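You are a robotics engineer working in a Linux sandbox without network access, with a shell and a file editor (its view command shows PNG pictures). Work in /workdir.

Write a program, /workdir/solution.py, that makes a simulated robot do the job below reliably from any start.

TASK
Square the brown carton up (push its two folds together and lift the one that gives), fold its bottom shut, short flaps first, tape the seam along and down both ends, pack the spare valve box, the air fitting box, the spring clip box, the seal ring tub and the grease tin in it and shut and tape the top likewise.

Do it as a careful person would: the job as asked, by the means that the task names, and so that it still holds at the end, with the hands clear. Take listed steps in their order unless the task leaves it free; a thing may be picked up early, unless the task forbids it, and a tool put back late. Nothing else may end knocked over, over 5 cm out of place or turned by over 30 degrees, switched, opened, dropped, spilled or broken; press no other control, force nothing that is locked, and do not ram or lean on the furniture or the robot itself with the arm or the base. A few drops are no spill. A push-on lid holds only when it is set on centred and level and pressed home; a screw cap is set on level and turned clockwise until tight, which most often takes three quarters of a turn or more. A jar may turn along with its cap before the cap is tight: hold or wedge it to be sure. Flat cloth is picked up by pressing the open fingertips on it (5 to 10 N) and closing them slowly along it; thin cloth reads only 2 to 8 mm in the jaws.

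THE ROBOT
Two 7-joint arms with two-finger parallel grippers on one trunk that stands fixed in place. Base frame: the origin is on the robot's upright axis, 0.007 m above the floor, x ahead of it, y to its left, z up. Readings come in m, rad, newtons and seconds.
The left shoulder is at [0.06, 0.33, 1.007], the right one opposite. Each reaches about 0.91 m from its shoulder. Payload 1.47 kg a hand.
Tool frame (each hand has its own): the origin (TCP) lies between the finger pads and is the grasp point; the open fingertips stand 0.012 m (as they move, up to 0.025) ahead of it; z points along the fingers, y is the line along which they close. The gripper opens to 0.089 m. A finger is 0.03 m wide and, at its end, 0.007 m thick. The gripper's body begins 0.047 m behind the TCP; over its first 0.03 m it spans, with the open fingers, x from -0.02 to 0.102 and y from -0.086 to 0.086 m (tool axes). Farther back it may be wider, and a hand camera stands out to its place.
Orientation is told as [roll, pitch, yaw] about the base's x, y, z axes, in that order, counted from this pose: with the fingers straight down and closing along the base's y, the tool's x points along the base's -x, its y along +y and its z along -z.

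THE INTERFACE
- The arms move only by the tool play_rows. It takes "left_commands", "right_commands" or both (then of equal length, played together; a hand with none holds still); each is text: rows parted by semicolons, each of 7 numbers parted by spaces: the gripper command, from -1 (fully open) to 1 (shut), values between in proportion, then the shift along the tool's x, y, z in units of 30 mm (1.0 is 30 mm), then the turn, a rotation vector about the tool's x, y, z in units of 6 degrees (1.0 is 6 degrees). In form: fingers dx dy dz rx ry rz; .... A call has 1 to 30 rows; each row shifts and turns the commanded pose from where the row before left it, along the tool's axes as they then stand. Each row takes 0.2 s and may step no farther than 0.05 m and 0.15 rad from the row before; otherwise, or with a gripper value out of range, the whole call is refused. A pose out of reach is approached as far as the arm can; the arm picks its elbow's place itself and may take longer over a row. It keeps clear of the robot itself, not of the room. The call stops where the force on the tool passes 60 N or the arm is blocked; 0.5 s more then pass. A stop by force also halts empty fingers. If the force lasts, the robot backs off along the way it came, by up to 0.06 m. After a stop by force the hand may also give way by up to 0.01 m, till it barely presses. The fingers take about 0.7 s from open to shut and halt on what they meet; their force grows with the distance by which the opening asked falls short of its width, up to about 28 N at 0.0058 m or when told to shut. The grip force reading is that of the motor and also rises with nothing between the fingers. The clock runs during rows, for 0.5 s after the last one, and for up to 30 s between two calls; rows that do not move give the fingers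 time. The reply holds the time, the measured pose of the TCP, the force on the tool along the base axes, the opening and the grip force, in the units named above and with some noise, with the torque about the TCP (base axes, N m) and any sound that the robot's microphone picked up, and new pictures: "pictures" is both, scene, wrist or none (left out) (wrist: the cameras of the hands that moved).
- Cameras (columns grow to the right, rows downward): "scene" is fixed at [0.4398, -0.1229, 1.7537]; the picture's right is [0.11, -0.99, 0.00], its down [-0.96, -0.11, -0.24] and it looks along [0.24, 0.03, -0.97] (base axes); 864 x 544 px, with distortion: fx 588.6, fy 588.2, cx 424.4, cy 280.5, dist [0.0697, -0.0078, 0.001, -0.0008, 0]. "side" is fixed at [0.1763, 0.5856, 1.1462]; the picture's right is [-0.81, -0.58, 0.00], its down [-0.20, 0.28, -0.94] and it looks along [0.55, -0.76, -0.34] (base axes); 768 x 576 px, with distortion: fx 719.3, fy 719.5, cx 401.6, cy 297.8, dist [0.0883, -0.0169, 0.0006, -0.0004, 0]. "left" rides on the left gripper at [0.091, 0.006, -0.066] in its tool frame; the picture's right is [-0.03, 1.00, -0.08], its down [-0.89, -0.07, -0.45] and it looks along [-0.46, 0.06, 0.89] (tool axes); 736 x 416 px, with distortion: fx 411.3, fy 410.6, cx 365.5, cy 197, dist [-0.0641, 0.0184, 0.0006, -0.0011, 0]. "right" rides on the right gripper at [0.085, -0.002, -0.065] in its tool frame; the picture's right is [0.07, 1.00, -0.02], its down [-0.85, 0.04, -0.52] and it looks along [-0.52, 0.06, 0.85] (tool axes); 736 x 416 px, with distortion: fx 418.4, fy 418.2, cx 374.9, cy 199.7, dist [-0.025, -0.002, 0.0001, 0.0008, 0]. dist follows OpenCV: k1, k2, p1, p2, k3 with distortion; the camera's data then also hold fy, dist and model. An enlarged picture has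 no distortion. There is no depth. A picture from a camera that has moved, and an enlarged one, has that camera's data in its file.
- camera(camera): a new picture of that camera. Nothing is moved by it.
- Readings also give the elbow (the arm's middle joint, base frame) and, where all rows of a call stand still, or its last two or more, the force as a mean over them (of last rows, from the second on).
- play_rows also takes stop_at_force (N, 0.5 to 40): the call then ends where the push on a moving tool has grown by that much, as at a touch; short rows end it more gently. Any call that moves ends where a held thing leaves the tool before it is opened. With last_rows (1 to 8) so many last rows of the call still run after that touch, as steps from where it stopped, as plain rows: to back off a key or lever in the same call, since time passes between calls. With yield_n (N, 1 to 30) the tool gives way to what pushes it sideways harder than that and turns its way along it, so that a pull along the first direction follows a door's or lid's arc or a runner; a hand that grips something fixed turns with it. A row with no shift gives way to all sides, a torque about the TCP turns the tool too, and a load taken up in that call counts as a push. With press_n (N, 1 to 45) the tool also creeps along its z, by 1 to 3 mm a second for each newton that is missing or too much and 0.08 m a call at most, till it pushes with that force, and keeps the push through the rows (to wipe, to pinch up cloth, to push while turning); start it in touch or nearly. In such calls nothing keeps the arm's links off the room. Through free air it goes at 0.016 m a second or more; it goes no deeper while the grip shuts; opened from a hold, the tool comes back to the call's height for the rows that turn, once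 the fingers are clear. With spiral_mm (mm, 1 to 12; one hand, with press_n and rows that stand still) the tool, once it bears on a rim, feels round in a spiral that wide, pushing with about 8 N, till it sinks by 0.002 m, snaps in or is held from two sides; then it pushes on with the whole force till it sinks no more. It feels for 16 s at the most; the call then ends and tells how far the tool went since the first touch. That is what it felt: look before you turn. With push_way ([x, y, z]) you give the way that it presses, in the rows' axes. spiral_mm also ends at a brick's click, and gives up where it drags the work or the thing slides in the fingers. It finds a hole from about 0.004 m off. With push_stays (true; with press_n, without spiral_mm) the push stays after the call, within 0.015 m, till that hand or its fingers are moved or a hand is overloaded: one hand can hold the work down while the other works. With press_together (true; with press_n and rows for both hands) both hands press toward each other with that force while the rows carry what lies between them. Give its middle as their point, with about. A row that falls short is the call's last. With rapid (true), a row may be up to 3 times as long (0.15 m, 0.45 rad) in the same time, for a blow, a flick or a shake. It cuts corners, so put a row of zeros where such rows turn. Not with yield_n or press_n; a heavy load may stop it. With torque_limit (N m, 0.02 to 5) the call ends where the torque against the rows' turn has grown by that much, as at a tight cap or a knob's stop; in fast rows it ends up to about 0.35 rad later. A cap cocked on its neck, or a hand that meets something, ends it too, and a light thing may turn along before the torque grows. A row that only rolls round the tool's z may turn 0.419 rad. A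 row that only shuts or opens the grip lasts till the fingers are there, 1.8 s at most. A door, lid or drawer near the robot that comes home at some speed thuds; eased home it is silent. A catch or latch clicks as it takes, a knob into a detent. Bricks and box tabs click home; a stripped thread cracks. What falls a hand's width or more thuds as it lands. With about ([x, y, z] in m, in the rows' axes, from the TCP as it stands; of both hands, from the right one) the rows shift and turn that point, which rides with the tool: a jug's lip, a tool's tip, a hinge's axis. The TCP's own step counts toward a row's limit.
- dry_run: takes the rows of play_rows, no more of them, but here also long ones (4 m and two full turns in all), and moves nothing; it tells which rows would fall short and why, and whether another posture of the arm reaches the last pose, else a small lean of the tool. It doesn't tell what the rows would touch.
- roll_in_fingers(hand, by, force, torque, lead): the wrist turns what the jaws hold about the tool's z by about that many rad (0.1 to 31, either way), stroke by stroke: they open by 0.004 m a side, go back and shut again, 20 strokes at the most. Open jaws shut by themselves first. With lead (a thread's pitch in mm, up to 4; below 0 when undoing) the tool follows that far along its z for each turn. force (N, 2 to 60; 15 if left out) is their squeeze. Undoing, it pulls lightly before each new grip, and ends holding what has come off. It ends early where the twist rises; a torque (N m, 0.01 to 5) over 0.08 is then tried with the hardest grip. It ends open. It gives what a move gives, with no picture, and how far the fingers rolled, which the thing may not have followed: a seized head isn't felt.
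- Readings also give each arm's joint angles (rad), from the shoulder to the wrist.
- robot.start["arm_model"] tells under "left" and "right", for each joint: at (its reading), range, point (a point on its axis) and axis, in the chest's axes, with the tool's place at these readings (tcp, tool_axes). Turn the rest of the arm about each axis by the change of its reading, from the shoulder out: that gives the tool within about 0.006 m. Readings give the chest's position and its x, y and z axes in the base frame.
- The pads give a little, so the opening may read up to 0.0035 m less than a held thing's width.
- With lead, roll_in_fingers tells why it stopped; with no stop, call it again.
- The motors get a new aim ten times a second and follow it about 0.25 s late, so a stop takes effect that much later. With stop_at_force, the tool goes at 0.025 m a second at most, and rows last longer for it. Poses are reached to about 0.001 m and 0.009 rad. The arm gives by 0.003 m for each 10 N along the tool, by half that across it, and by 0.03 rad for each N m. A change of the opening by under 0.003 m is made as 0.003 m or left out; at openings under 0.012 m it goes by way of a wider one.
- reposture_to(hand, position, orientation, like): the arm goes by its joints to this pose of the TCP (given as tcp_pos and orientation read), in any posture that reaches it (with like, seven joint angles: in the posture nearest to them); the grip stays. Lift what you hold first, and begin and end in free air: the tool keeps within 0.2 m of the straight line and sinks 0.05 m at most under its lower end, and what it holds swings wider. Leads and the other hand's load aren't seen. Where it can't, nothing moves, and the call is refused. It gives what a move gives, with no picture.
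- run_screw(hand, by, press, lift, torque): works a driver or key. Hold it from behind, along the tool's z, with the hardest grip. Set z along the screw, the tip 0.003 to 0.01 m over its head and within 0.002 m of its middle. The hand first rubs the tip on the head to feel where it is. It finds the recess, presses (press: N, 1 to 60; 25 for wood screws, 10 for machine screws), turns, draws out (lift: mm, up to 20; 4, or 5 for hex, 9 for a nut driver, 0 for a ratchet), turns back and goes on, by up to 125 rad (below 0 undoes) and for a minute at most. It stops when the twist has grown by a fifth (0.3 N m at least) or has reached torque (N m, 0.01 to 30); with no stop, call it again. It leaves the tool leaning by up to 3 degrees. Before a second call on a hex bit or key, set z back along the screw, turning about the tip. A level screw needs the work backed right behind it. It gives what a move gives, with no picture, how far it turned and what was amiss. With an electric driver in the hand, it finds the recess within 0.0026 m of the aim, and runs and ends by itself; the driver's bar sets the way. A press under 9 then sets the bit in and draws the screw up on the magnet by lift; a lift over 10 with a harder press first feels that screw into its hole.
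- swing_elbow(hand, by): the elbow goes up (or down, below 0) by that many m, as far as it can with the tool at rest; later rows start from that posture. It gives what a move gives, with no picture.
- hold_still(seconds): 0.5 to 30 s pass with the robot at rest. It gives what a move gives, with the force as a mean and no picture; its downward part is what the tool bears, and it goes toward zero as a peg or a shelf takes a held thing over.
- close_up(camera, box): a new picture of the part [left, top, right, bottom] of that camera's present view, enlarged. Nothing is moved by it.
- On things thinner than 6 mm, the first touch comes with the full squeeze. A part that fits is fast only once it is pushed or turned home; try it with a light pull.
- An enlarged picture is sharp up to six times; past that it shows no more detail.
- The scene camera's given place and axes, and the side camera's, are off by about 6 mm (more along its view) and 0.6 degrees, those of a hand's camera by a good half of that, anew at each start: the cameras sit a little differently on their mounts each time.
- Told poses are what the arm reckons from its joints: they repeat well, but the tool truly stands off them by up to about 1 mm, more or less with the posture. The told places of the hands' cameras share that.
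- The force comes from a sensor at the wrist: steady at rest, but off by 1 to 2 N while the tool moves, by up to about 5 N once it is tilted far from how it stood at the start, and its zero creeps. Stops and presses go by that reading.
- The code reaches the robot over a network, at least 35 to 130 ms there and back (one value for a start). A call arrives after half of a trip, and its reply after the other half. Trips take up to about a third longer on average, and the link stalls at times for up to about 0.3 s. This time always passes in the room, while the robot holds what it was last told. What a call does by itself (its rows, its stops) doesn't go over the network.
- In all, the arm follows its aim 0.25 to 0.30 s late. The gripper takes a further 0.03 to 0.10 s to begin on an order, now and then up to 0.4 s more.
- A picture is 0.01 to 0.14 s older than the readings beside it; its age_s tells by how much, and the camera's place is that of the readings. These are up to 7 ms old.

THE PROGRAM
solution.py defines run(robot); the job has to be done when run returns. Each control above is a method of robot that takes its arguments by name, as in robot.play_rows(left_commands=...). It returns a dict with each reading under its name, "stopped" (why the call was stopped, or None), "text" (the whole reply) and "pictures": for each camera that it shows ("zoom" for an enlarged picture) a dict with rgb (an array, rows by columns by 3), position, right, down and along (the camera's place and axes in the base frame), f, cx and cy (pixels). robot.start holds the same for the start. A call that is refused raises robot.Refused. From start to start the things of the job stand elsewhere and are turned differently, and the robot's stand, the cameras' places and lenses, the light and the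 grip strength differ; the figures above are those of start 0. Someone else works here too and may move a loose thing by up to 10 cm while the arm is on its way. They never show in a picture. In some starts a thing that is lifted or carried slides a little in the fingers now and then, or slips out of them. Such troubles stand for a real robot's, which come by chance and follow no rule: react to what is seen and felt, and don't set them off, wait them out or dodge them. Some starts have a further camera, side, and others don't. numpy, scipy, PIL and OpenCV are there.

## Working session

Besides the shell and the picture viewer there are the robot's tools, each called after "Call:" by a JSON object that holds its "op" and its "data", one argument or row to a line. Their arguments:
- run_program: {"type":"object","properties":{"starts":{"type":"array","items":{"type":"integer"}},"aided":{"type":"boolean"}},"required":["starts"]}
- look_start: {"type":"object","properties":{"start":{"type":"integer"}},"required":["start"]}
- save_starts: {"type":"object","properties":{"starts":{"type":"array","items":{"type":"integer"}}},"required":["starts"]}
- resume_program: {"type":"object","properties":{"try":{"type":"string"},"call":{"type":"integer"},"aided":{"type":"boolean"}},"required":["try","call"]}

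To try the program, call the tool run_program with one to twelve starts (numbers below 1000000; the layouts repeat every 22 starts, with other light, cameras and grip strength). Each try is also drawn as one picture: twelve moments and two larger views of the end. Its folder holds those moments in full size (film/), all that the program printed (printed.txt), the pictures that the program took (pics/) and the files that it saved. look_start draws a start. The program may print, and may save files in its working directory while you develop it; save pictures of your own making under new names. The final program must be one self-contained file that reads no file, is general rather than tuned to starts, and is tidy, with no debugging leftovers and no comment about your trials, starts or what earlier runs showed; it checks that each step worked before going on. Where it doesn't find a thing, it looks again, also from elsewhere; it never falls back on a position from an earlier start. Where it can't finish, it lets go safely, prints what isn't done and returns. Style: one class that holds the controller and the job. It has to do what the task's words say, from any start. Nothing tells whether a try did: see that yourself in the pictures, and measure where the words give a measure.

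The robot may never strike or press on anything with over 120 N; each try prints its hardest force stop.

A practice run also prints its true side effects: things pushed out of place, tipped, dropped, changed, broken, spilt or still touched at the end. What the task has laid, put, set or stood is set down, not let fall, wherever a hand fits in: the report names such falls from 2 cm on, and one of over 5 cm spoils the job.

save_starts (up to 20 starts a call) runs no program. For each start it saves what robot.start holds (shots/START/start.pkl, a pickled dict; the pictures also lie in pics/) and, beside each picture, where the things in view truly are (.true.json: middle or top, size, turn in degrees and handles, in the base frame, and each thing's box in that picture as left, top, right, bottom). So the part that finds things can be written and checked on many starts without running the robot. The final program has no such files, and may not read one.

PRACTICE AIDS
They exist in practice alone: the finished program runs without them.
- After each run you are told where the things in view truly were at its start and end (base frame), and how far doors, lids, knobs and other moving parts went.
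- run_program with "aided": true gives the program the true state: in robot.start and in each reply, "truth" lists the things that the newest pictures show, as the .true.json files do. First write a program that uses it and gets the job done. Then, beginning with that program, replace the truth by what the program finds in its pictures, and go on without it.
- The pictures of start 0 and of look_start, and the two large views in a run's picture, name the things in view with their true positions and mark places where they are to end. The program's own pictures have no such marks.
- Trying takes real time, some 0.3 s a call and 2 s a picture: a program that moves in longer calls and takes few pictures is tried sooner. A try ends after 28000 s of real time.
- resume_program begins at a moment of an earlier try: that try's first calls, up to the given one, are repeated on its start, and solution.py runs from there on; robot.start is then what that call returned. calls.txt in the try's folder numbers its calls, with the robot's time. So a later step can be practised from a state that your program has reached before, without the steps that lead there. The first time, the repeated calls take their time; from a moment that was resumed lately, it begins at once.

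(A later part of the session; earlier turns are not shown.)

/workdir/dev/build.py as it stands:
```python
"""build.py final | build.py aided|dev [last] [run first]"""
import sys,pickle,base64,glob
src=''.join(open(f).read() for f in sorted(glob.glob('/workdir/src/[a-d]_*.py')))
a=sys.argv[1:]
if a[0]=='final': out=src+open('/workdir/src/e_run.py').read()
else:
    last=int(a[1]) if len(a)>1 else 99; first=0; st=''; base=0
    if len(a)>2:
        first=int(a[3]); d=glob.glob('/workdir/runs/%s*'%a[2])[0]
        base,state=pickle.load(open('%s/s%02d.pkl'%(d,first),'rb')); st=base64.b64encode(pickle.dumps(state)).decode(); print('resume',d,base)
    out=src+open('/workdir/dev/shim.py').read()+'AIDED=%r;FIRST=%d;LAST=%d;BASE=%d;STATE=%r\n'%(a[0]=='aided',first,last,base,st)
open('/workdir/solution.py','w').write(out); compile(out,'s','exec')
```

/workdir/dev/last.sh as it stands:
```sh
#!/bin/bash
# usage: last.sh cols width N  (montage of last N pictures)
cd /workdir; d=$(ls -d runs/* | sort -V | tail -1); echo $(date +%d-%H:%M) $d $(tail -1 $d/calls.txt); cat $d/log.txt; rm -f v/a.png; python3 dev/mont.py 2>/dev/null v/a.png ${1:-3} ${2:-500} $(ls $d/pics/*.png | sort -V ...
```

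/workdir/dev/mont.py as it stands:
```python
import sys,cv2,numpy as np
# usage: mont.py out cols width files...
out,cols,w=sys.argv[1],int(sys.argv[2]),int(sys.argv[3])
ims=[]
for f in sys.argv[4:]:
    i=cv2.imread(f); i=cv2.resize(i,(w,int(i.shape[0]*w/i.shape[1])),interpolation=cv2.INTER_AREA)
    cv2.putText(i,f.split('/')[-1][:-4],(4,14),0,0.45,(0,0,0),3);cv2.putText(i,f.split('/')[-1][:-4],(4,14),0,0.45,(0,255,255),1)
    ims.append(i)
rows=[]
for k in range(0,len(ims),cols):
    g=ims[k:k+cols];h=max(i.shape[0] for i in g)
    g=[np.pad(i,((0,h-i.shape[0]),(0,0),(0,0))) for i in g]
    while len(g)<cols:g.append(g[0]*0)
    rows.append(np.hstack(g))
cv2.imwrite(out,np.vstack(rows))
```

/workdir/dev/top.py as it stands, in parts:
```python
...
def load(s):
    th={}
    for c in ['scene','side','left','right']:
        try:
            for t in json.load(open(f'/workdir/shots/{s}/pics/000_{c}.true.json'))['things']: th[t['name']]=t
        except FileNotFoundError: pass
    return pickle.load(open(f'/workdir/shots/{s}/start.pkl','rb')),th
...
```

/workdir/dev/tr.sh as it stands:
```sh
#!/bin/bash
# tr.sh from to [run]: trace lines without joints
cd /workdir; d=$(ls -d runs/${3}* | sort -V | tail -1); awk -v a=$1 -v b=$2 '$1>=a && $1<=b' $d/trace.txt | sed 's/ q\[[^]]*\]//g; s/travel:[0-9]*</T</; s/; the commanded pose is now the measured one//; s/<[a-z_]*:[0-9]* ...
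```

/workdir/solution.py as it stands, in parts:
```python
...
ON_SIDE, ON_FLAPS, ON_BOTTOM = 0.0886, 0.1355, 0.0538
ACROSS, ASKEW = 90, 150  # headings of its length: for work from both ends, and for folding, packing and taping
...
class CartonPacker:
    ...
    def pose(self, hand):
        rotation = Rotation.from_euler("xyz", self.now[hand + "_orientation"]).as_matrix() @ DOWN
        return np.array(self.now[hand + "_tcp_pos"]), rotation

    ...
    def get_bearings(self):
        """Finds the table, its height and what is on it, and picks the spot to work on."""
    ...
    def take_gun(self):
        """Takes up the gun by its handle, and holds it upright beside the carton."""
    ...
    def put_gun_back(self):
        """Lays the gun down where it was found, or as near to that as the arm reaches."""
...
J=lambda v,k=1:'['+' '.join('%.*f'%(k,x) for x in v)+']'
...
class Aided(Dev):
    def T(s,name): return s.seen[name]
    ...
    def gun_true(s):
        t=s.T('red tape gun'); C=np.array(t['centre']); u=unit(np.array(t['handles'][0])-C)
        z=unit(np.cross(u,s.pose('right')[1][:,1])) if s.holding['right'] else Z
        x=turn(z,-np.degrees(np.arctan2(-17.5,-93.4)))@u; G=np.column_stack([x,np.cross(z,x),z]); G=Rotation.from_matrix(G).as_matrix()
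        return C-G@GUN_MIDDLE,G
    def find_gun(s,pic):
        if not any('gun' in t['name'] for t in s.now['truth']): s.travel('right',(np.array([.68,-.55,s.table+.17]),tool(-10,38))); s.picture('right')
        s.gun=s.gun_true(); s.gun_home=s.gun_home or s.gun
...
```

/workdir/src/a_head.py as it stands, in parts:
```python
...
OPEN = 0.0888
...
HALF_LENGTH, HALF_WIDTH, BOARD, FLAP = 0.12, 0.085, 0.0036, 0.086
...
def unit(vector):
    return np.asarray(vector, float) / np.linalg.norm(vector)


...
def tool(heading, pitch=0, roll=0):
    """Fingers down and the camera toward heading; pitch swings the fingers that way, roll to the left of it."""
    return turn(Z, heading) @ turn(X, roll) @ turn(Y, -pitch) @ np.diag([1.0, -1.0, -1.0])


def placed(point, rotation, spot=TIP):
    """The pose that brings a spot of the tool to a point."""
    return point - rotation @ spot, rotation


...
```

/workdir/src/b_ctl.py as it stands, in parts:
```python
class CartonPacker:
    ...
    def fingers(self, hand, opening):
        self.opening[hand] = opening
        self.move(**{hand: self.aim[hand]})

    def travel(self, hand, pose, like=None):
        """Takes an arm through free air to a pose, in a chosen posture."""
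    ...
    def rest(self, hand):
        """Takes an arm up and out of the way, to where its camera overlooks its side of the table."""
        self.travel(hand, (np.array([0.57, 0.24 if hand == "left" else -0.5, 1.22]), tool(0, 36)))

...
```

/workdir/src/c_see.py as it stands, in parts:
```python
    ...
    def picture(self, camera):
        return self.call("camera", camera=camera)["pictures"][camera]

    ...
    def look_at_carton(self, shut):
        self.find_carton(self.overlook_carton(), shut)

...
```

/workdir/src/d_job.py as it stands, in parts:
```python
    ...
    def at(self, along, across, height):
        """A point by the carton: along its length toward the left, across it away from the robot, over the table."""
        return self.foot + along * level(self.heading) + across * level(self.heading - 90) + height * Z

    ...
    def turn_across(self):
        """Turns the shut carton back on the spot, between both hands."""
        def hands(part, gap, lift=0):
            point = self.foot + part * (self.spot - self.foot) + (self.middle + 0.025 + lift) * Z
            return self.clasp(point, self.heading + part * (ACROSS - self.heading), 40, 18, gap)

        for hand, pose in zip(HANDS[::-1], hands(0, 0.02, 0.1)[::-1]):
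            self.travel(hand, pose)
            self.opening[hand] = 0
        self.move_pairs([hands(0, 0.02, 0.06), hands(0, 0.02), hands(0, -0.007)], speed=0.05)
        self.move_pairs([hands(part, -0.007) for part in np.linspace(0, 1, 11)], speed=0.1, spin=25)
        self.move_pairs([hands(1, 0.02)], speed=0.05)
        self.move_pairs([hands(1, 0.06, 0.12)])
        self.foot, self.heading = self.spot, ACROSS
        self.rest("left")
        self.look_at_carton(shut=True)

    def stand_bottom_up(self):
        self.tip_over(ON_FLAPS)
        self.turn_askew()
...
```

```bash
cd /workdir && dev/last.sh 3 500 6; dev/tr.sh 133 240
```

```text
04-13:58 runs/037_start0 219 434.1 s camera
STEP 5 tape the bottom call 132 t 258
  in hand [-192.2 32.7 0.4] [0.2 -46.2 0.4]
[1, 3, 4, 1, 1] 48 ['snap']
  carton off [1.0 -1.0 0.0] -2.0 {'frontB': 90.2, 'leftB': 90.0, 'backB': 90.3, 'rightB': 90.0, 'left wall': 89.1, 'back wall': 90.9, 'frontT': 1.1}
STEP 6 stand it upright call 180 t 346
  carton off [-0.3 1.2 0.0] -1.0 {'frontB': 90.2, 'rightB': 90.0, 'backB': 90.2, 'leftB': 90.0, 'right wall': 89.1, 'back wall': 90.9, 'left wall': 89.1}
  carton off [0.7 1.2 0.0] 0.0 {'backT': 1.2, 'back wall': 90.9, 'right wall': 89.1}
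  carton off [-0.3 0.2 0.0] 0.0 {'back wall': 90.9, 'left wall': 89.1, 'right wall': 89.1}
END 219 {'back wall': 90.9, 'left wall': 89.1, 'right wall': 89.1}
133 262 T r p[569 -500 1220] F[1.0 0.1 -1.9] o0 
134 262 look_at_gun:394 
135 264 T r p[679 -550 924] F[1.0 0.2 -1.5] o0 
136 264 find_gun:1081 
137 266 T r p[692 -549 885] F[0.9 0.0 -1.1] o0 
138 267 fingers:316 r p[692 -549 885] F[0.7 -0.1 -1.2] o50 
139 267 gun_is_still_there:398 
140 268 take_gun:850<tape_seam:919 r p[692 -549 829] F[0.6 -0.2 -1.4] o50 
141 270 take_gun:851<tape_seam:919 r p[692 -549 784] F[0.5 0.2 -1.3] o50 
142 272 fingers:316 r p[692 -549 784] F[1.6 0.0 -0.1] o22 
143 272 note_gun_in_hand:1083 
144 275 take_gun:857<tape_seam:919 r p[693 -549 843] F[0.7 -0.1 -5.3] o22 
145 278 take_gun:858<tape_seam:919 r p[519 -480 1052] F[0.8 0.1 -5.2] o22 
146 281 T r p[695 -290 1156] F[0.9 -0.2 -6.9] o22 
147 281 measure_gun_in_hand:1085 
148 283 tape_seam:921 r p[769 -168 1084] F[0.9 0.0 -7.0] o22 
149 284 bear_on_wall:901<tape_seam:922 r p[753 -160 1085] F[0.7 -0.7 -6.8] o22 
150 286 bear_on_wall:905<tape_seam:922 r p[746 -156 1085] F[2.2 -1.1 -6.7] o22 
151 286 bear_on_wall:905<tape_seam:922 r p[741 -153 1086] F[4.7 -2.4 -6.6] o22 heard: rip
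152 287 bear_on_wall:905<tape_seam:922 r p[740 -152 1086] F[5.2 -2.7 -6.9] o22 
153 288 bear_on_wall:905<tape_seam:922 r p[738 -152 1086] F[6.6 -2.9 -6.9] o22 
154 290 roll:914<tape_seam:923 r p[723 -144 1129] F[6.3 -2.6 -7.1] o22 heard: rip
155 294 roll:914<tape_seam:924 r p[625 -85 1147] F[1.5 -0.7 0.6] o22 heard: rip, rip, rip
156 297 tape_seam:930 l p[638 108 1013] F[0.2 -0.7 0.3] o0 
157 304 roll:914<tape_seam:931 r p[433 25 1109] F[0.6 0.5 -1.2] o22 heard: rip, rip, rip, rip
158 305 roll:914<tape_seam:931 r p[420 33 1105] F[1.3 0.0 -2.8] o22 
159 307 tape_seam:932 l p[638 -51 988] F[0.3 -0.7 0.1] o0 
160 309 tape_seam:933 l p[638 -51 970] F[-5.9 3.8 20.2] o0 
161 311 roll:914<tape_seam:934 r p[391 50 1105] F[1.5 0.1 -7.2] o22 
162 312 bear_on_wall:901<tape_seam:935 r p[386 52 1081] F[1.3 0.1 -6.9] o22 
163 313 bear_on_wall:905<tape_seam:935 r p[394 48 1082] F[1.2 0.1 -7.1] o22 
164 314 bear_on_wall:905<tape_seam:935 r p[401 45 1081] F[-0.7 1.4 -7.1] o22 
165 315 bear_on_wall:905<tape_seam:935 r p[405 43 1082] F[-3.6 3.2 -6.7] o22 heard: rip
166 317 roll:914<tape_seam:937 r p[404 42 1039] F[-3.1 2.9 -6.4] o22 heard: rip
167 318 roll:914<tape_seam:939 r p[414 36 1050] F[-2.0 1.8 -6.6] o22 
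168 319 roll:914<tape_seam:939 r p[424 31 1056] F[-1.5 2.3 -6.9] o22 heard: snap
169 321 tape_seam:943 r p[397 46 1164] F[1.5 -0.3 -7.3] o22 
170 324 tape_seam:944 l p[638 97 1051] F[0.4 -0.6 0.1] o0 
171 327 T l p[570 239 1220] F[0.1 -0.6 -0.5] o0 
172 330 tape_seam:946 r p[510 -216 1197] F[1.0 -0.1 -6.8] o22 
173 333 T r p[520 -480 1054] F[0.4 0.0 -5.2] o22 
174 336 put_gun_back:891<tape_seam:947 r p[692 -549 819] F[0.9 0.3 -5.4] o22 
175 338 put_gun_back:893<tape_seam:947 r p[692 -548 785] F[0.8 0.4 -5.1] o22 
176 339 fingers:316 r p[692 -549 785] F[0.9 0.2 -1.4] o50 
177 341 put_gun_back:896<tape_seam:947 r p[651 -548 915] F[0.7 0.0 -1.6] o50 
178 344 T r p[555 -144 1213] F[0.7 -0.1 -1.8] o50 
179 346 fingers:316 r p[554 -144 1214] F[0.6 0.0 -1.7] o88 
180 346 overlook_carton:373 
181 349 T r p[753 -178 1028] F[0.7 0.1 -2.3] o88 
182 352 T l p[488 -13 1028] F[0.2 -0.5 -0.6] o0 
183 355 turn_across:746<stand_upright:759 l p[505 -23 927] F[-18.7 12.3 4.8] o0 r p[738 -181 930] F[19.6 -11.8 -2.8] o0 
184 360 turn_across:747<stand_upright:759 l p[618 56 927] F[-0.5 11.0 1.3] o0 r p[613 -226 927] F[0.8 -12.4 -3.0] o0 
185 361 turn_across:748<stand_upright:759 l p[614 72 928] F[0.2 -0.9 -0.3] o0 r p[613 -240 928] F[1.1 0.1 -2.5] o0 
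186 363 turn_across:749<stand_upright:759 l p[614 111 1048] F[0.3 -0.9 -0.2] o0 r p[612 -281 1048] F[1.3 -0.2 -2.4] o0 
187 365 T l p[570 240 1220] F[0.2 -0.8 -0.1] o0 
188 367 T r p[554 -145 1214] F[0.5 -0.1 -1.6] o0 
189 369 fingers:316 r p[554 -144 1214] F[0.5 0.1 -1.7] o89 
190 369 overlook_carton:373 
191 373 T l p[592 124 995] F[0.2 -1.6 -0.1] o0 
192 376 T r p[584 -290 995] F[1.6 -0.5 -3.6] o89 
193 378 tip_over:699<stand_upright:760 l p[592 104 921] F[0.3 -1.6 0.2] o0 r p[585 -269 922] F[1.6 -0.1 -3.3] o0 
194 380 tip_over:701<stand_upright:760 l p[593 65 921] F[-0.2 6.7 1.5] o0 r p[586 -229 921] F[1.3 -8.4 -3.0] o0 
195 385 tip_over:704<stand_upright:760 l p[658 63 890] F[0.4 7.4 -0.4] o0 r p[658 -231 891] F[1.3 -8.7 -3.1] o0 
196 386 tip_over:709<stand_upright:760 l p[659 63 877] F[1.1 7.2 2.9] o0 r p[658 -230 878] F[1.6 -8.9 0.0] o0 
197 388 tip_over:710<stand_upright:760 l p[656 93 879] F[0.3 -1.1 0.4] o0 r p[656 -261 878] F[1.0 0.1 -2.6] o0 
198 392 tip_over:711<stand_upright:760 l p[588 122 996] F[0.0 -1.1 0.1] o0 r p[588 -290 996] F[1.7 -0.4 -3.4] o0 
199 394 tip_over:699<stand_upright:760 l p[589 103 874] F[0.1 -1.4 0.1] o0 r p[588 -270 875] F[1.2 0.0 -3.6] o0 
200 395 tip_over:701<stand_upright:760 l p[590 63 873] F[0.1 6.9 0.1] o0 r p[589 -230 874] F[1.2 -8.9 -2.8] o0 
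201 401 tip_over:704<stand_upright:760 l p[659 63 856] F[0.8 7.0 -0.5] o0 r p[657 -230 856] F[0.8 -7.8 -2.9] o0 
202 403 tip_over:709<stand_upright:760 l p[658 63 842] F[0.9 6.5 1.0] o0 r p[657 -230 843] F[1.0 -8.3 -2.9] o0 
203 404 tip_over:710<stand_upright:760 l p[656 93 845] F[0.7 -1.4 0.2] o0 r p[656 -261 845] F[1.0 0.0 -2.4] o0 
204 408 tip_over:711<stand_upright:760 l p[588 122 996] F[0.7 -1.6 0.0] o0 r p[588 -290 996] F[2.0 -0.1 -3.8] o0 
205 409 tip_over:712<stand_upright:760 l p[588 142 1087] F[0.4 -1.7 1.0] o0 r p[587 -310 1087] F[1.2 -0.2 -3.3] o0 
206 412 T l p[570 239 1220] F[1.1 -0.8 -0.5] o0 
207 416 T r p[554 -144 1215] F[0.5 0.2 -1.5] o0 
208 417 fingers:316 r p[554 -144 1214] F[0.5 0.2 -1.5] o89 
209 417 overlook_carton:373 
210 420 T r p[538 -82 1019] F[0.1 0.3 -0.5] o89 
211 421 fingers:316 r p[538 -83 1020] F[0.1 0.1 -0.4] o60 
212 423 turn_askew:726<stand_upright:761 r p[538 -83 930] F[0.2 0.2 0.0] o60 
213 424 fingers:316 r p[538 -83 930] F[-0.1 0.6 -0.3] o4 
214 427 turn_askew:728<stand_upright:761 r p[580 -160 930] F[0.2 -0.1 -0.4] o4 
215 429 fingers:316 r p[580 -160 930] F[0.2 0.3 -0.3] o40 
216 430 turn_askew:730<stand_upright:761 r p[581 -160 1021] F[-0.1 0.1 -0.1] o40 
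217 432 T r p[554 -145 1213] F[0.7 0.2 -1.6] o40 
218 434 fingers:316 r p[554 -144 1214] F[0.7 0.2 -1.6] o89 
219 434 overlook_carton:373 
```

```bash
cd /workdir && ls runs/037*/pics/*.png | tr '\n' ' '; ls runs/037*/film | tr '\n' ' '; python3 dev/mont.py v/a.png 2 736 $(ls runs/037*/pics/*_right.png | sort -V | tail -6)
```

```text
runs/037_start0/pics/167_right.png runs/037_start0/pics/169_right.png runs/037_start0/pics/172_right.png runs/037_start0/pics/177_right.png runs/037_start0/pics/181_right.png runs/037_start0/pics/218_right.png runs/037_start0/pics/229_right.png runs/037_start0/pics/250_right.png runs/037_start0/pics/261_right.png 00_89s.png 01_99s.png 02_124s.png 03_146s.png 04_172s.png 05_207s.png 06_231s.png 07_270s.png 08_304s.png 09_339s.png 10_401s.png 11_434s.png 
```

View /workdir/v/a.png

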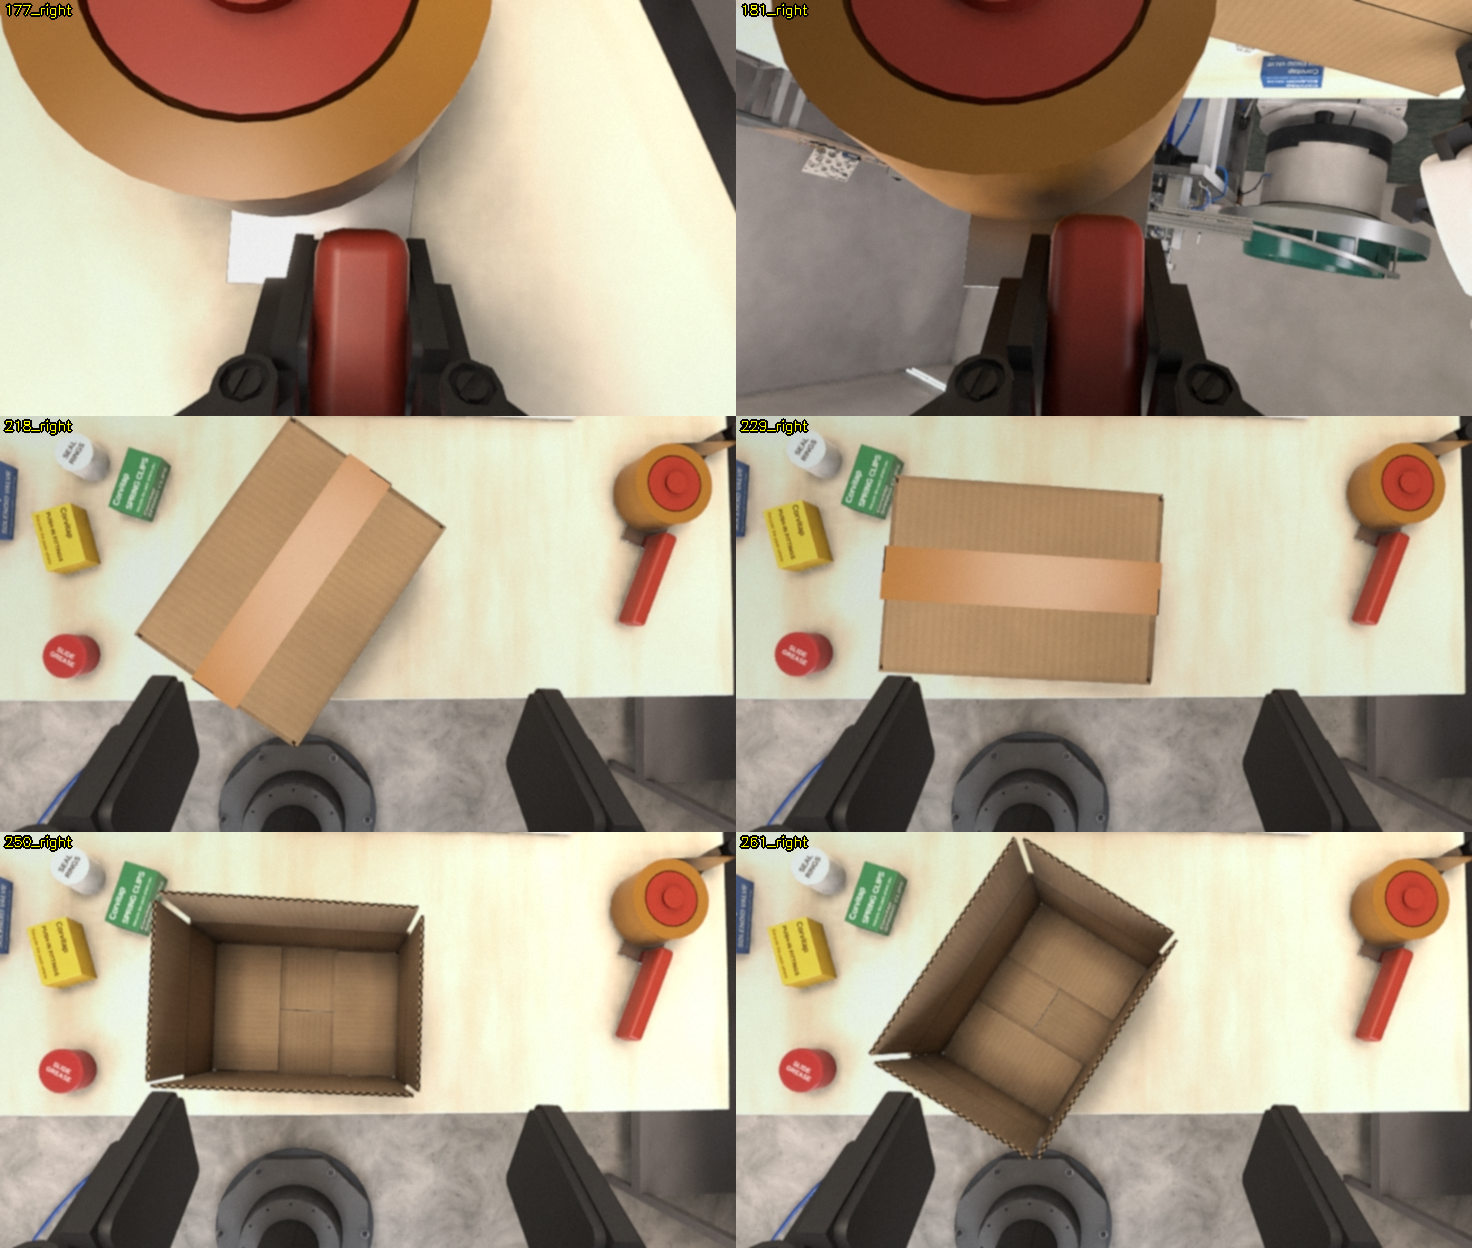

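```bash
cd /workdir && cat >> src/c_see.py <<'E'

    def look_at_ends(self):
        """Pictures of the near and the far end wall."""
        pictures = []
        for hand, end, heading in (("left", 1, self.heading - 215), ("right", -1, self.heading - 65)):
            rotation = tool(heading, 68)
            sight = rotation @ unit([-0.5, 0, 0.87])
            point = self.at(end * HALF_LENGTH, 0, self.middle + 0.02) - 0.32 * sight
            self.travel(hand, placed(point, rotation, np.array([0.088, 0, -0.066])))
            self.fingers(hand, OPEN)
            pictures.append(self.picture(hand))
            self.rest(hand)
        return pictures
E
python3 - <<'E'
s=open('/workdir/src/d_job.py').read()
s=s.replace("""        self.look_at_carton(shut=True)

    # ------------------------------------------------------------------------------------------------""","""        self.look_at_carton(shut=True)
        self.look_at_ends()

    # ------------------------------------------------------------------------------------------------""")
open('/workdir/src/d_job.py','w').write(s)
E
grep -n look_at_ends src/d_job.py; python3 dev/mock2.py 11 0; python3 dev/build.py aided 10 037 7
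```

```text
550:        self.look_at_ends()
   pull spare valve box 45 [0.867 0.066 0.753] [0.79  0.095 0.753]
[9, 9, 9, 1, 9] 44 ['snap', 'rip']
   !jump left 3 [-0.94  0.12  1.32  2.21 -0.1   0.15  0.3 ] [-1.45  0.1   1.81  2.18 -0.    0.23  0.21]
   !jump left 4 [ 0.03 -0.    0.54  2.26 -1.36  0.04  1.4 ] [ 0.13 -0.12  0.46  2.36 -0.86  0.03  0.95]
[9, 9, 9, 1, 9] 44 ['snap', 'rip']
0 ok t 626 cpu 1 parks 3 [ 0.6304 -0.0757  0.753 ] -0.004 sweep:1023<put_in:1009<pack_item:979<pack:968<<mod 0.49 left fingers:316<look_at_ends:409<tape_seam:962<<module
resume /workdir/runs/037_start0 219
```

Call:
{"op": "resume_program", "data": {
  "try": "037_start0",
  "call": 219,
  "aided": true
}}

```text
start 0: the program ran to its end; ended at 652 s after 119 calls; force stops 0; side effects: none; picture: runs/038_start0/film.png
truly, at the start (base frame, m): brown carton middle [0.663, -0.14, 0.755], turned -93.0 degrees; spare valve box middle [0.867, 0.066, 0.772], turned 9.0 degrees; brown carton inside top [0.618, -0.138, 0.841], turned -93.0 degrees; air fitting box middle [0.684, 0.23, 0.77], turned -161.0 degrees; spring clip box middle [0.73, 0.094, 0.768], turned 33.0 degrees; seal ring tub middle [0.617, 0.053, 0.773], turned -44.0 degrees; grease tin middle [0.535, 0.214, 0.769], turned -116.0 degrees; brown carton back bottom flap middle [0.56, -0.305, 0.764], turned to 0.0 degrees (shut 90.0, open 0.0); brown carton front bottom flap middle [0.569, -0.135, 0.755], turned to 0.0 degrees (shut 90.0, open 0.0); brown carton right bottom flap middle [0.562, -0.34, 0.758], turned to -0.0 degrees (shut 90.0, open 0.0); brown carton left bottom flap middle [0.575, -0.1, 0.761], turned to 0.0 degrees (shut 90.0, open 0.0); brown carton back wall middle [0.654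, -0.31, 0.764], turned to 178.0 degrees (shut 90.0, open 0.0); brown carton left wall middle [0.664, -0.105, 0.761], turned to 2.0 degrees (shut 90.0, open 0.0); brown carton back top flap middle [0.747, -0.315, 0.764], turned to 0.0 degrees (shut 90.0, open 0.0)
truly, at the end (base frame, m): brown carton middle [0.914, -0.072, 0.799], turned -88.0 degrees; spare valve box middle [0.541, -0.06, 0.776], turned 98.0 degrees; air fitting box middle [0.697, -0.09, 0.77], turned -176.0 degrees; spring clip box middle [0.652, -0.168, 0.768], turned -13.0 degrees; seal ring tub middle [0.632, -0.083, 0.773], turned -13.0 degrees; grease tin middle [0.654, -0.036, 0.769], turned -39.0 degrees; brown carton back top flap middle [0.811, -0.075, 0.966], turned to 1.2 degrees (shut 90.0, open 0.0); brown carton back wall middle [0.763, -0.076, 0.885], turned to 90.2 degrees (shut 90.0, open 0.0); brown carton right top flap middle [0.887, -0.194, 0.92], turned to 1.2 degrees (shut 90.0, open 0.0)
truly, parts that move: brown carton back bottom flap turns from 90 (shut) to 0 (open) degrees: 0 at the start, 0 to 90.3 on the way, 45 at the end; brown carton front bottom flap turns from 90 (shut) to 0 (open) degrees: 0 at the start, 0 to 90.3 on the way, 59.9 at the end; brown carton right bottom flap turns from 90 (shut) to 0 (open) degrees: -0 at the start, -0 to 90 on the way, 87.9 at the end; brown carton left bottom flap turns from 90 (shut) to 0 (open) degrees: 0 at the start, 0 to 90 on the way, 88 at the end; brown carton back wall turns from 90 (shut) to 0 (open) degrees: 178 at the start, 89.8 to 178 on the way, 90.2 at the end; brown carton left wall turns from 90 (shut) to 0 (open) degrees: 2 at the start, 2 to 90.2 on the way, 89.8 at the end; brown carton back top flap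 turns from 90 (shut) to 0 (open) degrees: 0 at the start, -1.9 to 1.8 on the way, 1.2 at the end; brown carton left top flap turns from 90 (shut) to 0 (open) degrees: 0 at the start, 0 to 0 on the way, 0 at the end
```

```bash
cd /workdir && dev/last.sh 3 500 9; dev/tr.sh 220 262
```

```text
04-14:05 runs/038_start0 338 652.5 s camera
STEP 7 pack the items call 219 t 434
STEP 8 look call 332 t 645
  carton off [192.0 9.0 0.0] -58.0 {'backT': 1.2, 'back wall': 90.2, 'rightT': 1.2}
STEP 9 fold the top shut call 336 t 652
FAIL 336 RuntimeError('the right arm does not reach [ 0.794 -0.169  1.002]') ['fold_shut:807', 'travel:320', 'inverse:224']
{'backT': 1.2, 'back wall': 90.2, 'rightT': 1.2}
{'backT': 1.2, 'back wall': 90.2, 'rightT': 1.2}
220 438 T r p[540 -229 996] F[1.2 0.0 -3.1] o89 
221 440 back_up_carton:992 r p[555 -202 828] F[1.3 0.1 -3.0] o89 
222 441 back_up_carton:993 r p[570 -176 828] F[1.0 -0.2 -3.2] o89 
223 442 T l p[570 240 1220] F[0.4 -0.6 -0.3] o0 
224 442 look_for_items:377 
225 444 T l p[724 335 902] F[0.6 -0.1 -0.4] o0 
226 446 fingers:316 l p[724 334 902] F[0.7 -0.3 -0.1] o89 
227 446 look_closely:383 
228 447 pick:577 l p[743 334 828] F[0.5 -0.5 -0.3] o63 
229 449 pick:578 l p[743 335 796] F[0.9 0.0 -0.1] o63 
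230 450 fingers:316 l p[743 335 797] F[1.2 -0.2 -0.2] o46 
231 452 pick:582 l p[743 335 867] F[0.9 -0.2 -1.8] o46 
232 454 put_in:1001 l p[668 335 1029] F[0.7 -0.5 -2.4] o46 
233 457 put_in:1004 l p[624 -84 1030] F[0.4 -0.8 -2.5] o46 
234 461 put_in:1005 l p[626 -84 953] F[0.6 -0.5 -2.9] o46 
235 462 set_down:595 l p[624 -85 945] F[-0.1 -0.2 -2.7] o46 
236 463 fingers:316 l p[625 -85 947] F[0.7 -0.3 -0.2] o54 
237 465 put_in:1007 l p[589 -65 850] F[1.0 0.1 0.0] o54 
238 467 fingers:316 l p[589 -64 850] F[0.8 -0.2 -0.1] o0 
239 468 sweep:1022 l p[602 -29 840] F[0.7 0.0 -0.4] o0 
240 470 sweep:1023 l p[602 -30 825] F[0.3 0.2 0.5] o0 
241 472 sweep:1024 l p[583 -60 847] F[0.8 -0.3 -0.8] o0 
242 474 put_in:1010 l p[623 -85 1028] F[0.4 -0.3 -0.3] o0 
243 475 back_up_carton:993 r p[570 -176 828] F[1.3 -0.2 -2.9] o89 
244 478 T l p[570 238 1221] F[0.5 -0.4 -0.6] o0 
245 478 look_for_items:377 
246 480 T l p[726 151 886] F[0.6 -0.2 -0.4] o0 
247 482 fingers:316 l p[726 150 886] F[0.5 -0.1 -0.2] o89 
248 482 look_closely:383 
249 484 pick:577 l p[735 146 819] F[0.5 -0.2 -0.3] o61 
250 486 pick:578 l p[735 146 787] F[0.6 -0.4 -0.3] o61 
251 487 fingers:316 l p[735 146 787] F[0.7 -0.4 -0.2] o31 
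252 488 pick:582 l p[734 146 856] F[0.4 -0.3 -0.4] o31 
253 491 T l p[571 240 1219] F[0.2 -0.3 -0.3] o31 
254 491 look_for_items:377 
255 493 T l p[630 125 886] F[0.5 -0.2 -0.2] o31 
256 494 fingers:316 l p[630 125 886] F[0.6 -0.2 -0.2] o88 
257 494 look_closely:383 
258 496 pick:577 l p[640 123 820] F[0.1 -0.3 0.0] o62 
259 498 pick:578 l p[640 123 787] F[0.5 -0.3 -0.2] o62 
260 500 fingers:316 l p[640 123 787] F[0.4 0.0 -0.2] o44 
261 501 pick:582 l p[639 122 856] F[0.4 0.0 -1.7] o44 
262 503 put_in:1001 l p[575 121 1029] F[0.4 0.0 -1.7] o44 
```

View /workdir/v/a.png

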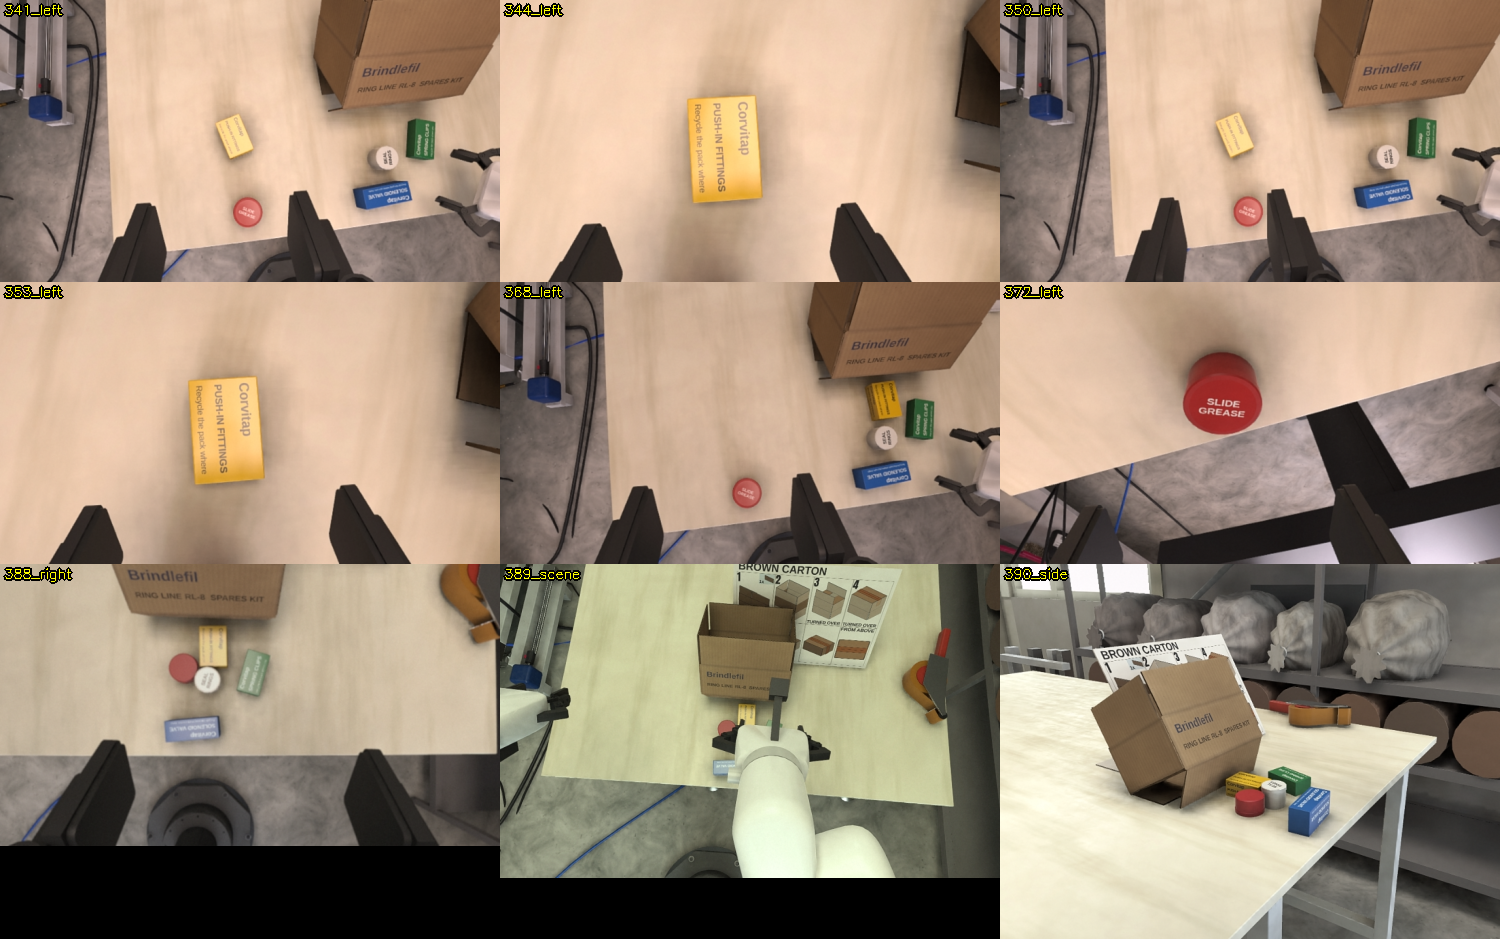

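```bash
cd /workdir; dev/tr.sh 290 308; python3 -c "
import pickle
for n in (245,248,254,257):
    d=pickle.load(open('runs/038_start0/p%04d.pkl'%n,'rb')); print(n,[(t['name'][:6],t['centre']) for t in d['truth'] if 'clip' in t['name']], d['state']['items']['spring clip box']['foot'])
"; python3 dev/mont.py v/a.png 4 380 runs/038*/film/0[2-9]*.png
```

```text
290 566 back_up_carton:993 r p[570 -176 828] F[1.4 -0.1 -2.9] o89 
291 568 T l p[570 241 1220] F[0.1 0.0 -0.8] o55 
292 568 look_for_items:377 
293 570 T l p[642 214 886] F[0.2 -0.4 -0.7] o55 
294 571 fingers:316 l p[643 215 887] F[0.4 -0.1 -0.3] o89 
295 571 look_closely:383 
296 572 pick:577 l p[668 225 824] F[0.0 -0.2 -0.6] o67 
297 574 pick:578 l p[667 225 792] F[0.4 0.0 -0.3] o67 
298 575 fingers:316 l p[667 225 792] F[0.2 0.0 -0.3] o50 
299 576 pick:582 l p[667 226 861] F[0.3 -0.1 -0.6] o37 stopped in row 3 (left hand): the held thing left the tool
300 579 T l p[571 240 1219] F[0.1 -0.2 -0.3] o37 
301 579 look_for_items:377 
302 582 T l p[644 216 886] F[0.3 -0.1 -0.4] o37 
303 583 fingers:316 l p[643 216 886] F[0.2 0.0 -0.3] o88 
304 583 look_closely:383 
305 584 pick:577 l p[668 224 822] F[0.2 -0.1 -0.3] o68 
306 586 pick:578 l p[668 224 791] F[0.3 0.0 -0.3] o68 
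307 587 fingers:316 l p[668 224 791] F[0.4 -0.1 0.1] o50 
308 588 pick:582 l p[668 224 861] F[0.3 0.0 -1.8] o50 
245 [('spring', [0.759, 0.141, 0.768])] [0.759      0.141      0.75376888]
248 [('spring', [0.759, 0.141, 0.768])] [0.759      0.141      0.75376888]
254 [('spring', [0.663, 0.116, 0.768])] [0.759      0.141      0.75376888]
257 [('spring', [0.663, 0.116, 0.768])] [0.663      0.116      0.75376888]
```

View /workdir/v/a.png

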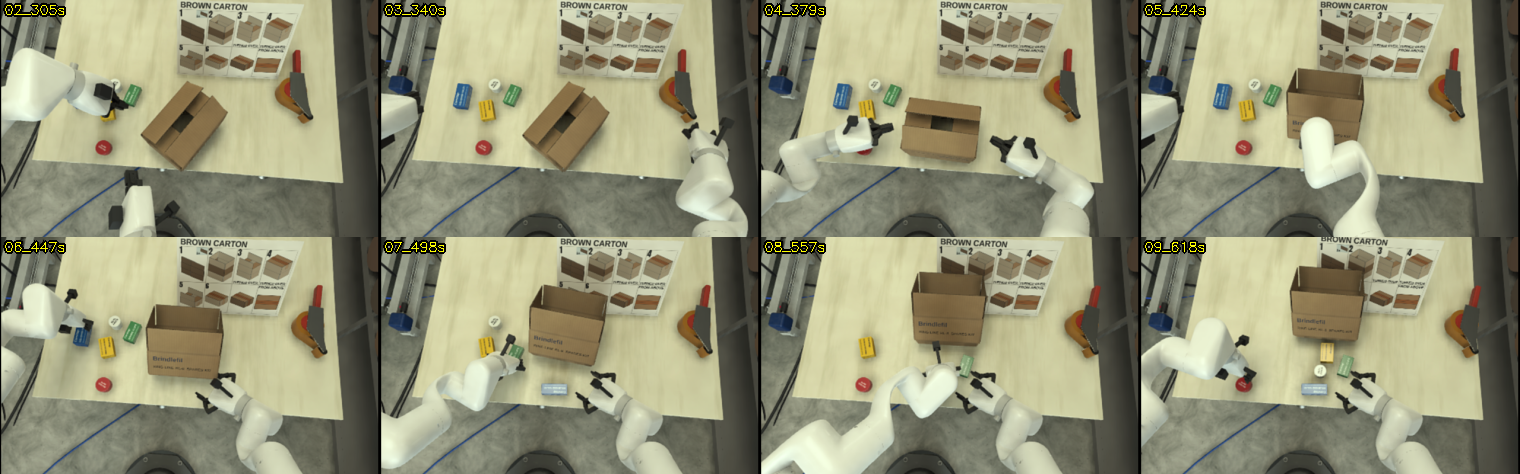

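```bash
cd /workdir && paste <(sed -n '136,150p' runs/037*/calls.txt) <(sed -n '136,150p' runs/038*/calls.txt); cat runs/038*/printed.txt | head; ls runs/038*/film; paste <(awk '{print $2}' runs/037*/calls.txt) <(awk '{print $2}' runs/038*/calls.txt) | awk 'NR%10==0 && NR<220{printf "%d:%.1f ",NR,$2-$1}'
```

```text
136 264.1 s camera	136 264.1 s camera
137 265.5 s reposture_to	137 265.5 s reposture_to
138 266.8 s play_rows	138 266.8 s play_rows
139 266.8 s camera	139 266.8 s camera
140 267.9 s play_rows	140 267.9 s play_rows
141 270.4 s play_rows	141 270.4 s play_rows
142 272.5 s play_rows	142 272.5 s play_rows
143 272.5 s camera	143 272.5 s camera
144 275.4 s play_rows	144 275.4 s play_rows
145 278.1 s play_rows	145 278.1 s play_rows
146 281.1 s reposture_to	146 281.2 s reposture_to
147 281.1 s camera	147 281.3 s camera
148 283.3 s play_rows	148 284.1 s play_rows
149 284.4 s play_rows	149 285.9 s play_rows
150 285.5 s play_rows	150 286.9 s play_rows
00_257s.png
01_286s.png
02_305s.png
03_340s.png
04_379s.png
05_424s.png
06_447s.png
07_498s.png
08_557s.png
09_618s.png
10_652s.png
11_652s.png
10:0.0 20:0.0 30:0.0 40:0.0 50:0.0 60:0.0 70:0.0 80:0.0 90:0.0 100:0.0 110:0.0 120:0.0 130:0.0 140:0.0 150:1.4 160:0.6 170:-0.1 180:-0.5 190:-0.4 200:0.6 210:0.7 
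```

```bash
cd /workdir && cat > dev/x1.py <<'E'
def run(robot):
    global TRACE
    sys.stdout=open('log.txt','w',buffering=1); TRACE=open('trace.txt','w',buffering=1)
    class A(Aided):
        def call(s,c,**k):
            r=super().call(c,**k)
            if s.holding['right'] and c!='camera':
                g,G=s.gun_true(); p,R=s.pose('right'); print(s.n,J(G.T@(p-g)*1e3,0),'%.0f'%Rotation.from_matrix(G.T@R@tool(0).T).as_rotvec(degrees=True)[1],'o%.0f'%(1e3*s.now['right_opening']),r['stopped'] or '',s.sounds or '',end=' ; '); s.sounds=[]
            return r
        def picture(s,c): return None
        def measure_gun_in_hand(s): r,G=s.gun_true(); p,R=s.pose('right'); s.gun_in_hand=G.T@(p-r),G.T@R
    s=A(robot); s.get_bearings(); s.foot,s.heading,s.middle=s.spot,ASKEW,ON_FLAPS
    for i in range(12):
        s.take_gun(); s.put_gun_back(); print()
E
python3 dev/build.py aided; cat dev/x1.py >> solution.py
```

```text
(no output)
```

Call:
{"op": "run_program", "data": {
  "starts": [0],
  "aided": true
}}

```text
start 0: the program ran to its end; ended at 409 s after 198 calls; force stops 0; side effects: none; picture: runs/039_start0/film.png
truly, at the start (base frame, m): brown carton middle [0.663, -0.14, 0.755], turned -93.0 degrees; spare valve box middle [0.867, 0.066, 0.772], turned 9.0 degrees; brown carton inside top [0.618, -0.138, 0.841], turned -93.0 degrees; air fitting box middle [0.684, 0.23, 0.77], turned -161.0 degrees; spring clip box middle [0.73, 0.094, 0.768], turned 33.0 degrees; seal ring tub middle [0.617, 0.053, 0.773], turned -44.0 degrees; grease tin middle [0.535, 0.214, 0.769], turned -116.0 degrees; brown carton back bottom flap middle [0.56, -0.305, 0.764], turned to 0.0 degrees (shut 90.0, open 0.0); brown carton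 front bottom flap middle [0.569, -0.135, 0.755], turned to 0.0 degrees (shut 90.0, open 0.0); brown carton right bottom flap middle [0.562, -0.34, 0.758], turned to -0.0 degrees (shut 90.0, open 0.0); brown carton left bottom flap middle [0.575, -0.1, 0.761], turned to 0.0 degrees (shut 90.0, open 0.0); brown carton back wall middle [0.654, -0.31, 0.764], turned to 178.0 degrees (shut 90.0, open 0.0); brown carton left wall middle [0.664, -0.105, 0.761], turned to 2.0 degrees (shut 90.0, open 0.0); brown carton back top flap middle [0.747, -0.315, 0.764], turned to 0.0 degrees (shut 90.0, open 0.0)
truly, at the end (base frame, m): brown carton middle [0.663, -0.14, 0.755], turned -93.0 degrees; spare valve box middle [0.867, 0.066, 0.772], turned 9.0 degrees; brown carton inside top [0.618, -0.138, 0.841], turned -93.0 degrees; air fitting box middle [0.684, 0.23, 0.77], turned -161.0 degrees; spring clip box middle [0.73, 0.094, 0.768], turned 33.0 degrees; seal ring tub middle [0.617, 0.053, 0.773], turned -44.0 degrees; grease tin middle [0.535, 0.214, 0.769], turned -116.0 degrees; red tape gun middle [0.748, -0.553, 0.782], turned -21.0 degrees; brown carton right wall middle [0.652, -0.345, 0.758], turned to 2.0 degrees (shut 90.0, open 0.0); brown carton right top flap middle [0.742, -0.35, 0.758], turned to -0.0 degrees (shut 90.0, open 0.0); brown carton right bottom flap middle [0.562, -0.34, 0.758], turned to -0.0 degrees (shut 90.0, open 0.0); brown carton back wall middle [0.654, -0.31, 0.764], turned to 178.0 degrees (shut 90.0, open 0.0); brown carton back top flap middle [0.747, -0.315, 0.764], turned to 0.0 degrees (shut 90.0, open 0.0); brown carton back bottom flap middle [0.56, -0.305, 0.764], turned to 0.0 degrees (shut 90.0, open 0.0); brown carton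 front top flap middle [0.756, -0.145, 0.755], turned to 0.0 degrees (shut 90.0, open 0.0)
truly, parts that move: brown carton back bottom flap turns from 90 (shut) to 0 (open) degrees: 0 at the start, 0 to 0 on the way, 0 at the end; brown carton front bottom flap turns from 90 (shut) to 0 (open) degrees: 0 at the start, 0 to 0 on the way, 0 at the end; brown carton right bottom flap turns from 90 (shut) to 0 (open) degrees: -0 at the start, -0 to -0 on the way, -0 at the end; brown carton left bottom flap turns from 90 (shut) to 0 (open) degrees: 0 at the start, 0 to 0 on the way, 0 at the end; brown carton back wall turns from 90 (shut) to 0 (open) degrees: 178 at the start, 178 to 178 on the way, 178 at the end; brown carton left wall turns from 90 (shut) to 0 (open) degrees: 2 at the start, 2 to 2 on the way, 2 at the end; brown carton back top flap turns from 90 (shut) to 0 (open) degrees: 0 at the start, 0 to 0 on the way, 0 at the end; brown carton front top flap turns from 90 (shut) to 0 (open) degrees: 0 at the start, 0 to 0 on the way, 0 at the end
```

```bash
cd /workdir && cat runs/039*/log.txt | sed 's/ o22//g; s/  */ /g'
```

```text
 sleeve [ 0.663 -0.14 0.76 ] 87.0 2.0
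 sleeve [ 0.663 -0.14 0.7536] 87.0 2.0
15 [-192 33 1] -43 ; 16 [-193 33 -0] -46 ; 17 [-192 33 1] -46 ; 18 [-193 33 3] -47 ; 19 [-193 33 2] -48 ; 20 [-193 32 3] -48 ; 
30 [-191 33 1] -42 ; 31 [-192 33 -1] -46 ; 32 [-193 33 -0] -46 ; 33 [-193 33 -0] -46 ; 34 [-193 32 0] -46 ; 35 [-193 32 0] -46 ; 
45 [-190 33 2] -42 ; 46 [-192 33 1] -46 ; 47 [-191 33 1] -47 ; 48 [-195 33 4] -48 ; 49 [-195 32 4] -48 ; 50 [-195 33 3] -48 ; 
60 [-191 33 2] -43 ; 61 [-193 32 1] -47 ; 62 [-193 33 1] -47 ; 63 [-193 33 1] -46 ; 64 [-193 33 1] -47 ; 65 [-193 33 1] -47 ; 
75 [-194 33 -0] -46 ; 76 [-194 33 0] -46 ; 77 [-193 33 0] -47 ; 78 [-194 33 -0] -46 ; 79 [-194 32 -0] -46 ; 80 [-194 33 0] -46 ; 
90 [-192 33 2] -43 ; 91 [-193 33 0] -47 ; 92 [-194 33 6] -49 ; 93 [-195 33 4] -49 ; 94 [-194 33 5] -49 ; 95 [-194 32 5] -49 ; 
105 [-192 33 2] -42 ; 106 [-193 33 1] -47 ; 107 [-193 32 1] -47 ; 108 [-193 33 1] -47 ; 109 [-193 33 1] -47 ; 110 [-193 32 1] -47 ; 
120 [-193 33 0] -44 ; 121 [-193 33 0] -47 ; 122 [-192 33 1] -46 ; 123 [-192 33 -0] -47 ; 124 [-193 32 0] -46 ; 125 [-193 33 0] -46 ; 
135 [-191 33 1] -43 ; 136 [-192 33 0] -46 ; 137 [-191 33 0] -46 ; 138 [-192 33 -0] -46 ; 139 [-192 33 -1] -46 ; 140 [-191 33 1] -46 ; 
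150 [-192 33 1] -43 ; 151 [-193 33 1] -47 ; 152 [-193 33 1] -46 ; 153 [-193 33 0] -47 ; 154 [-193 33 1] -46 ; 155 [-193 32 0] -47 ; 
165 [-193 32 1] -44 ; 166 [-193 33 1] -47 ; 167 [-193 33 1] -47 ; 168 [-194 32 1] -47 ; 169 [-194 33 1] -47 ; 170 [-194 33 1] -47 ; 
180 [-191 33 2] -42 ; 181 [-198 82 161] -38 o0 stopped in row 5 (right hand): the held thing left the tool; the commanded pose is now the measured one ; 191 [-193 33 1] -46 ; 192 [-193 33 1] -46 ; 193 [-193 32 1] -47 ; 194 [-196 33 3] -48 ; 195 [-197 33 2] -48 ; 196 [-196 33 3] -48 ; 
```

```bash
cd /workdir && cat > dev/x1.py <<'E'
def run(robot):
    global TRACE
    sys.stdout=open('log.txt','w',buffering=1); TRACE=open('trace.txt','w',buffering=1)
    class A(Aided):
        def call(s,c,**k):
            r=super().call(c,**k)
            if s.holding['right'] and c!='camera':
                g,G=s.gun_true(); p,R=s.pose('right'); v=G.T@(p-g)*1e3; print('%.0f/%.0f'%(v[0]+190,v[2]),(r['stopped'] or '')[:50],s.sounds or '',end=''); s.sounds=[]
            return r
        def picture(s,c): return None
        def look_at_gun(s): s.find_gun(None)
        def measure_gun_in_hand(s): r,G=s.gun_true(); p,R=s.pose('right'); s.gun_in_hand=G.T@(p-r),G.T@R; print('a%.0f f%.0f'%(Rotation.from_matrix(G.T@R@tool(0).T).as_rotvec(degrees=True)[1],s.now['right_finger_force']),end=' ')
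    s=A(robot); s.get_bearings(); s.foot,s.heading,s.middle=s.spot,ASKEW,ON_FLAPS
    for i in range(16):
        s.take_gun(); s.put_gun_back(); print()
E
python3 dev/build.py aided; cat dev/x1.py >> solution.py
```

```text
(no output)
```

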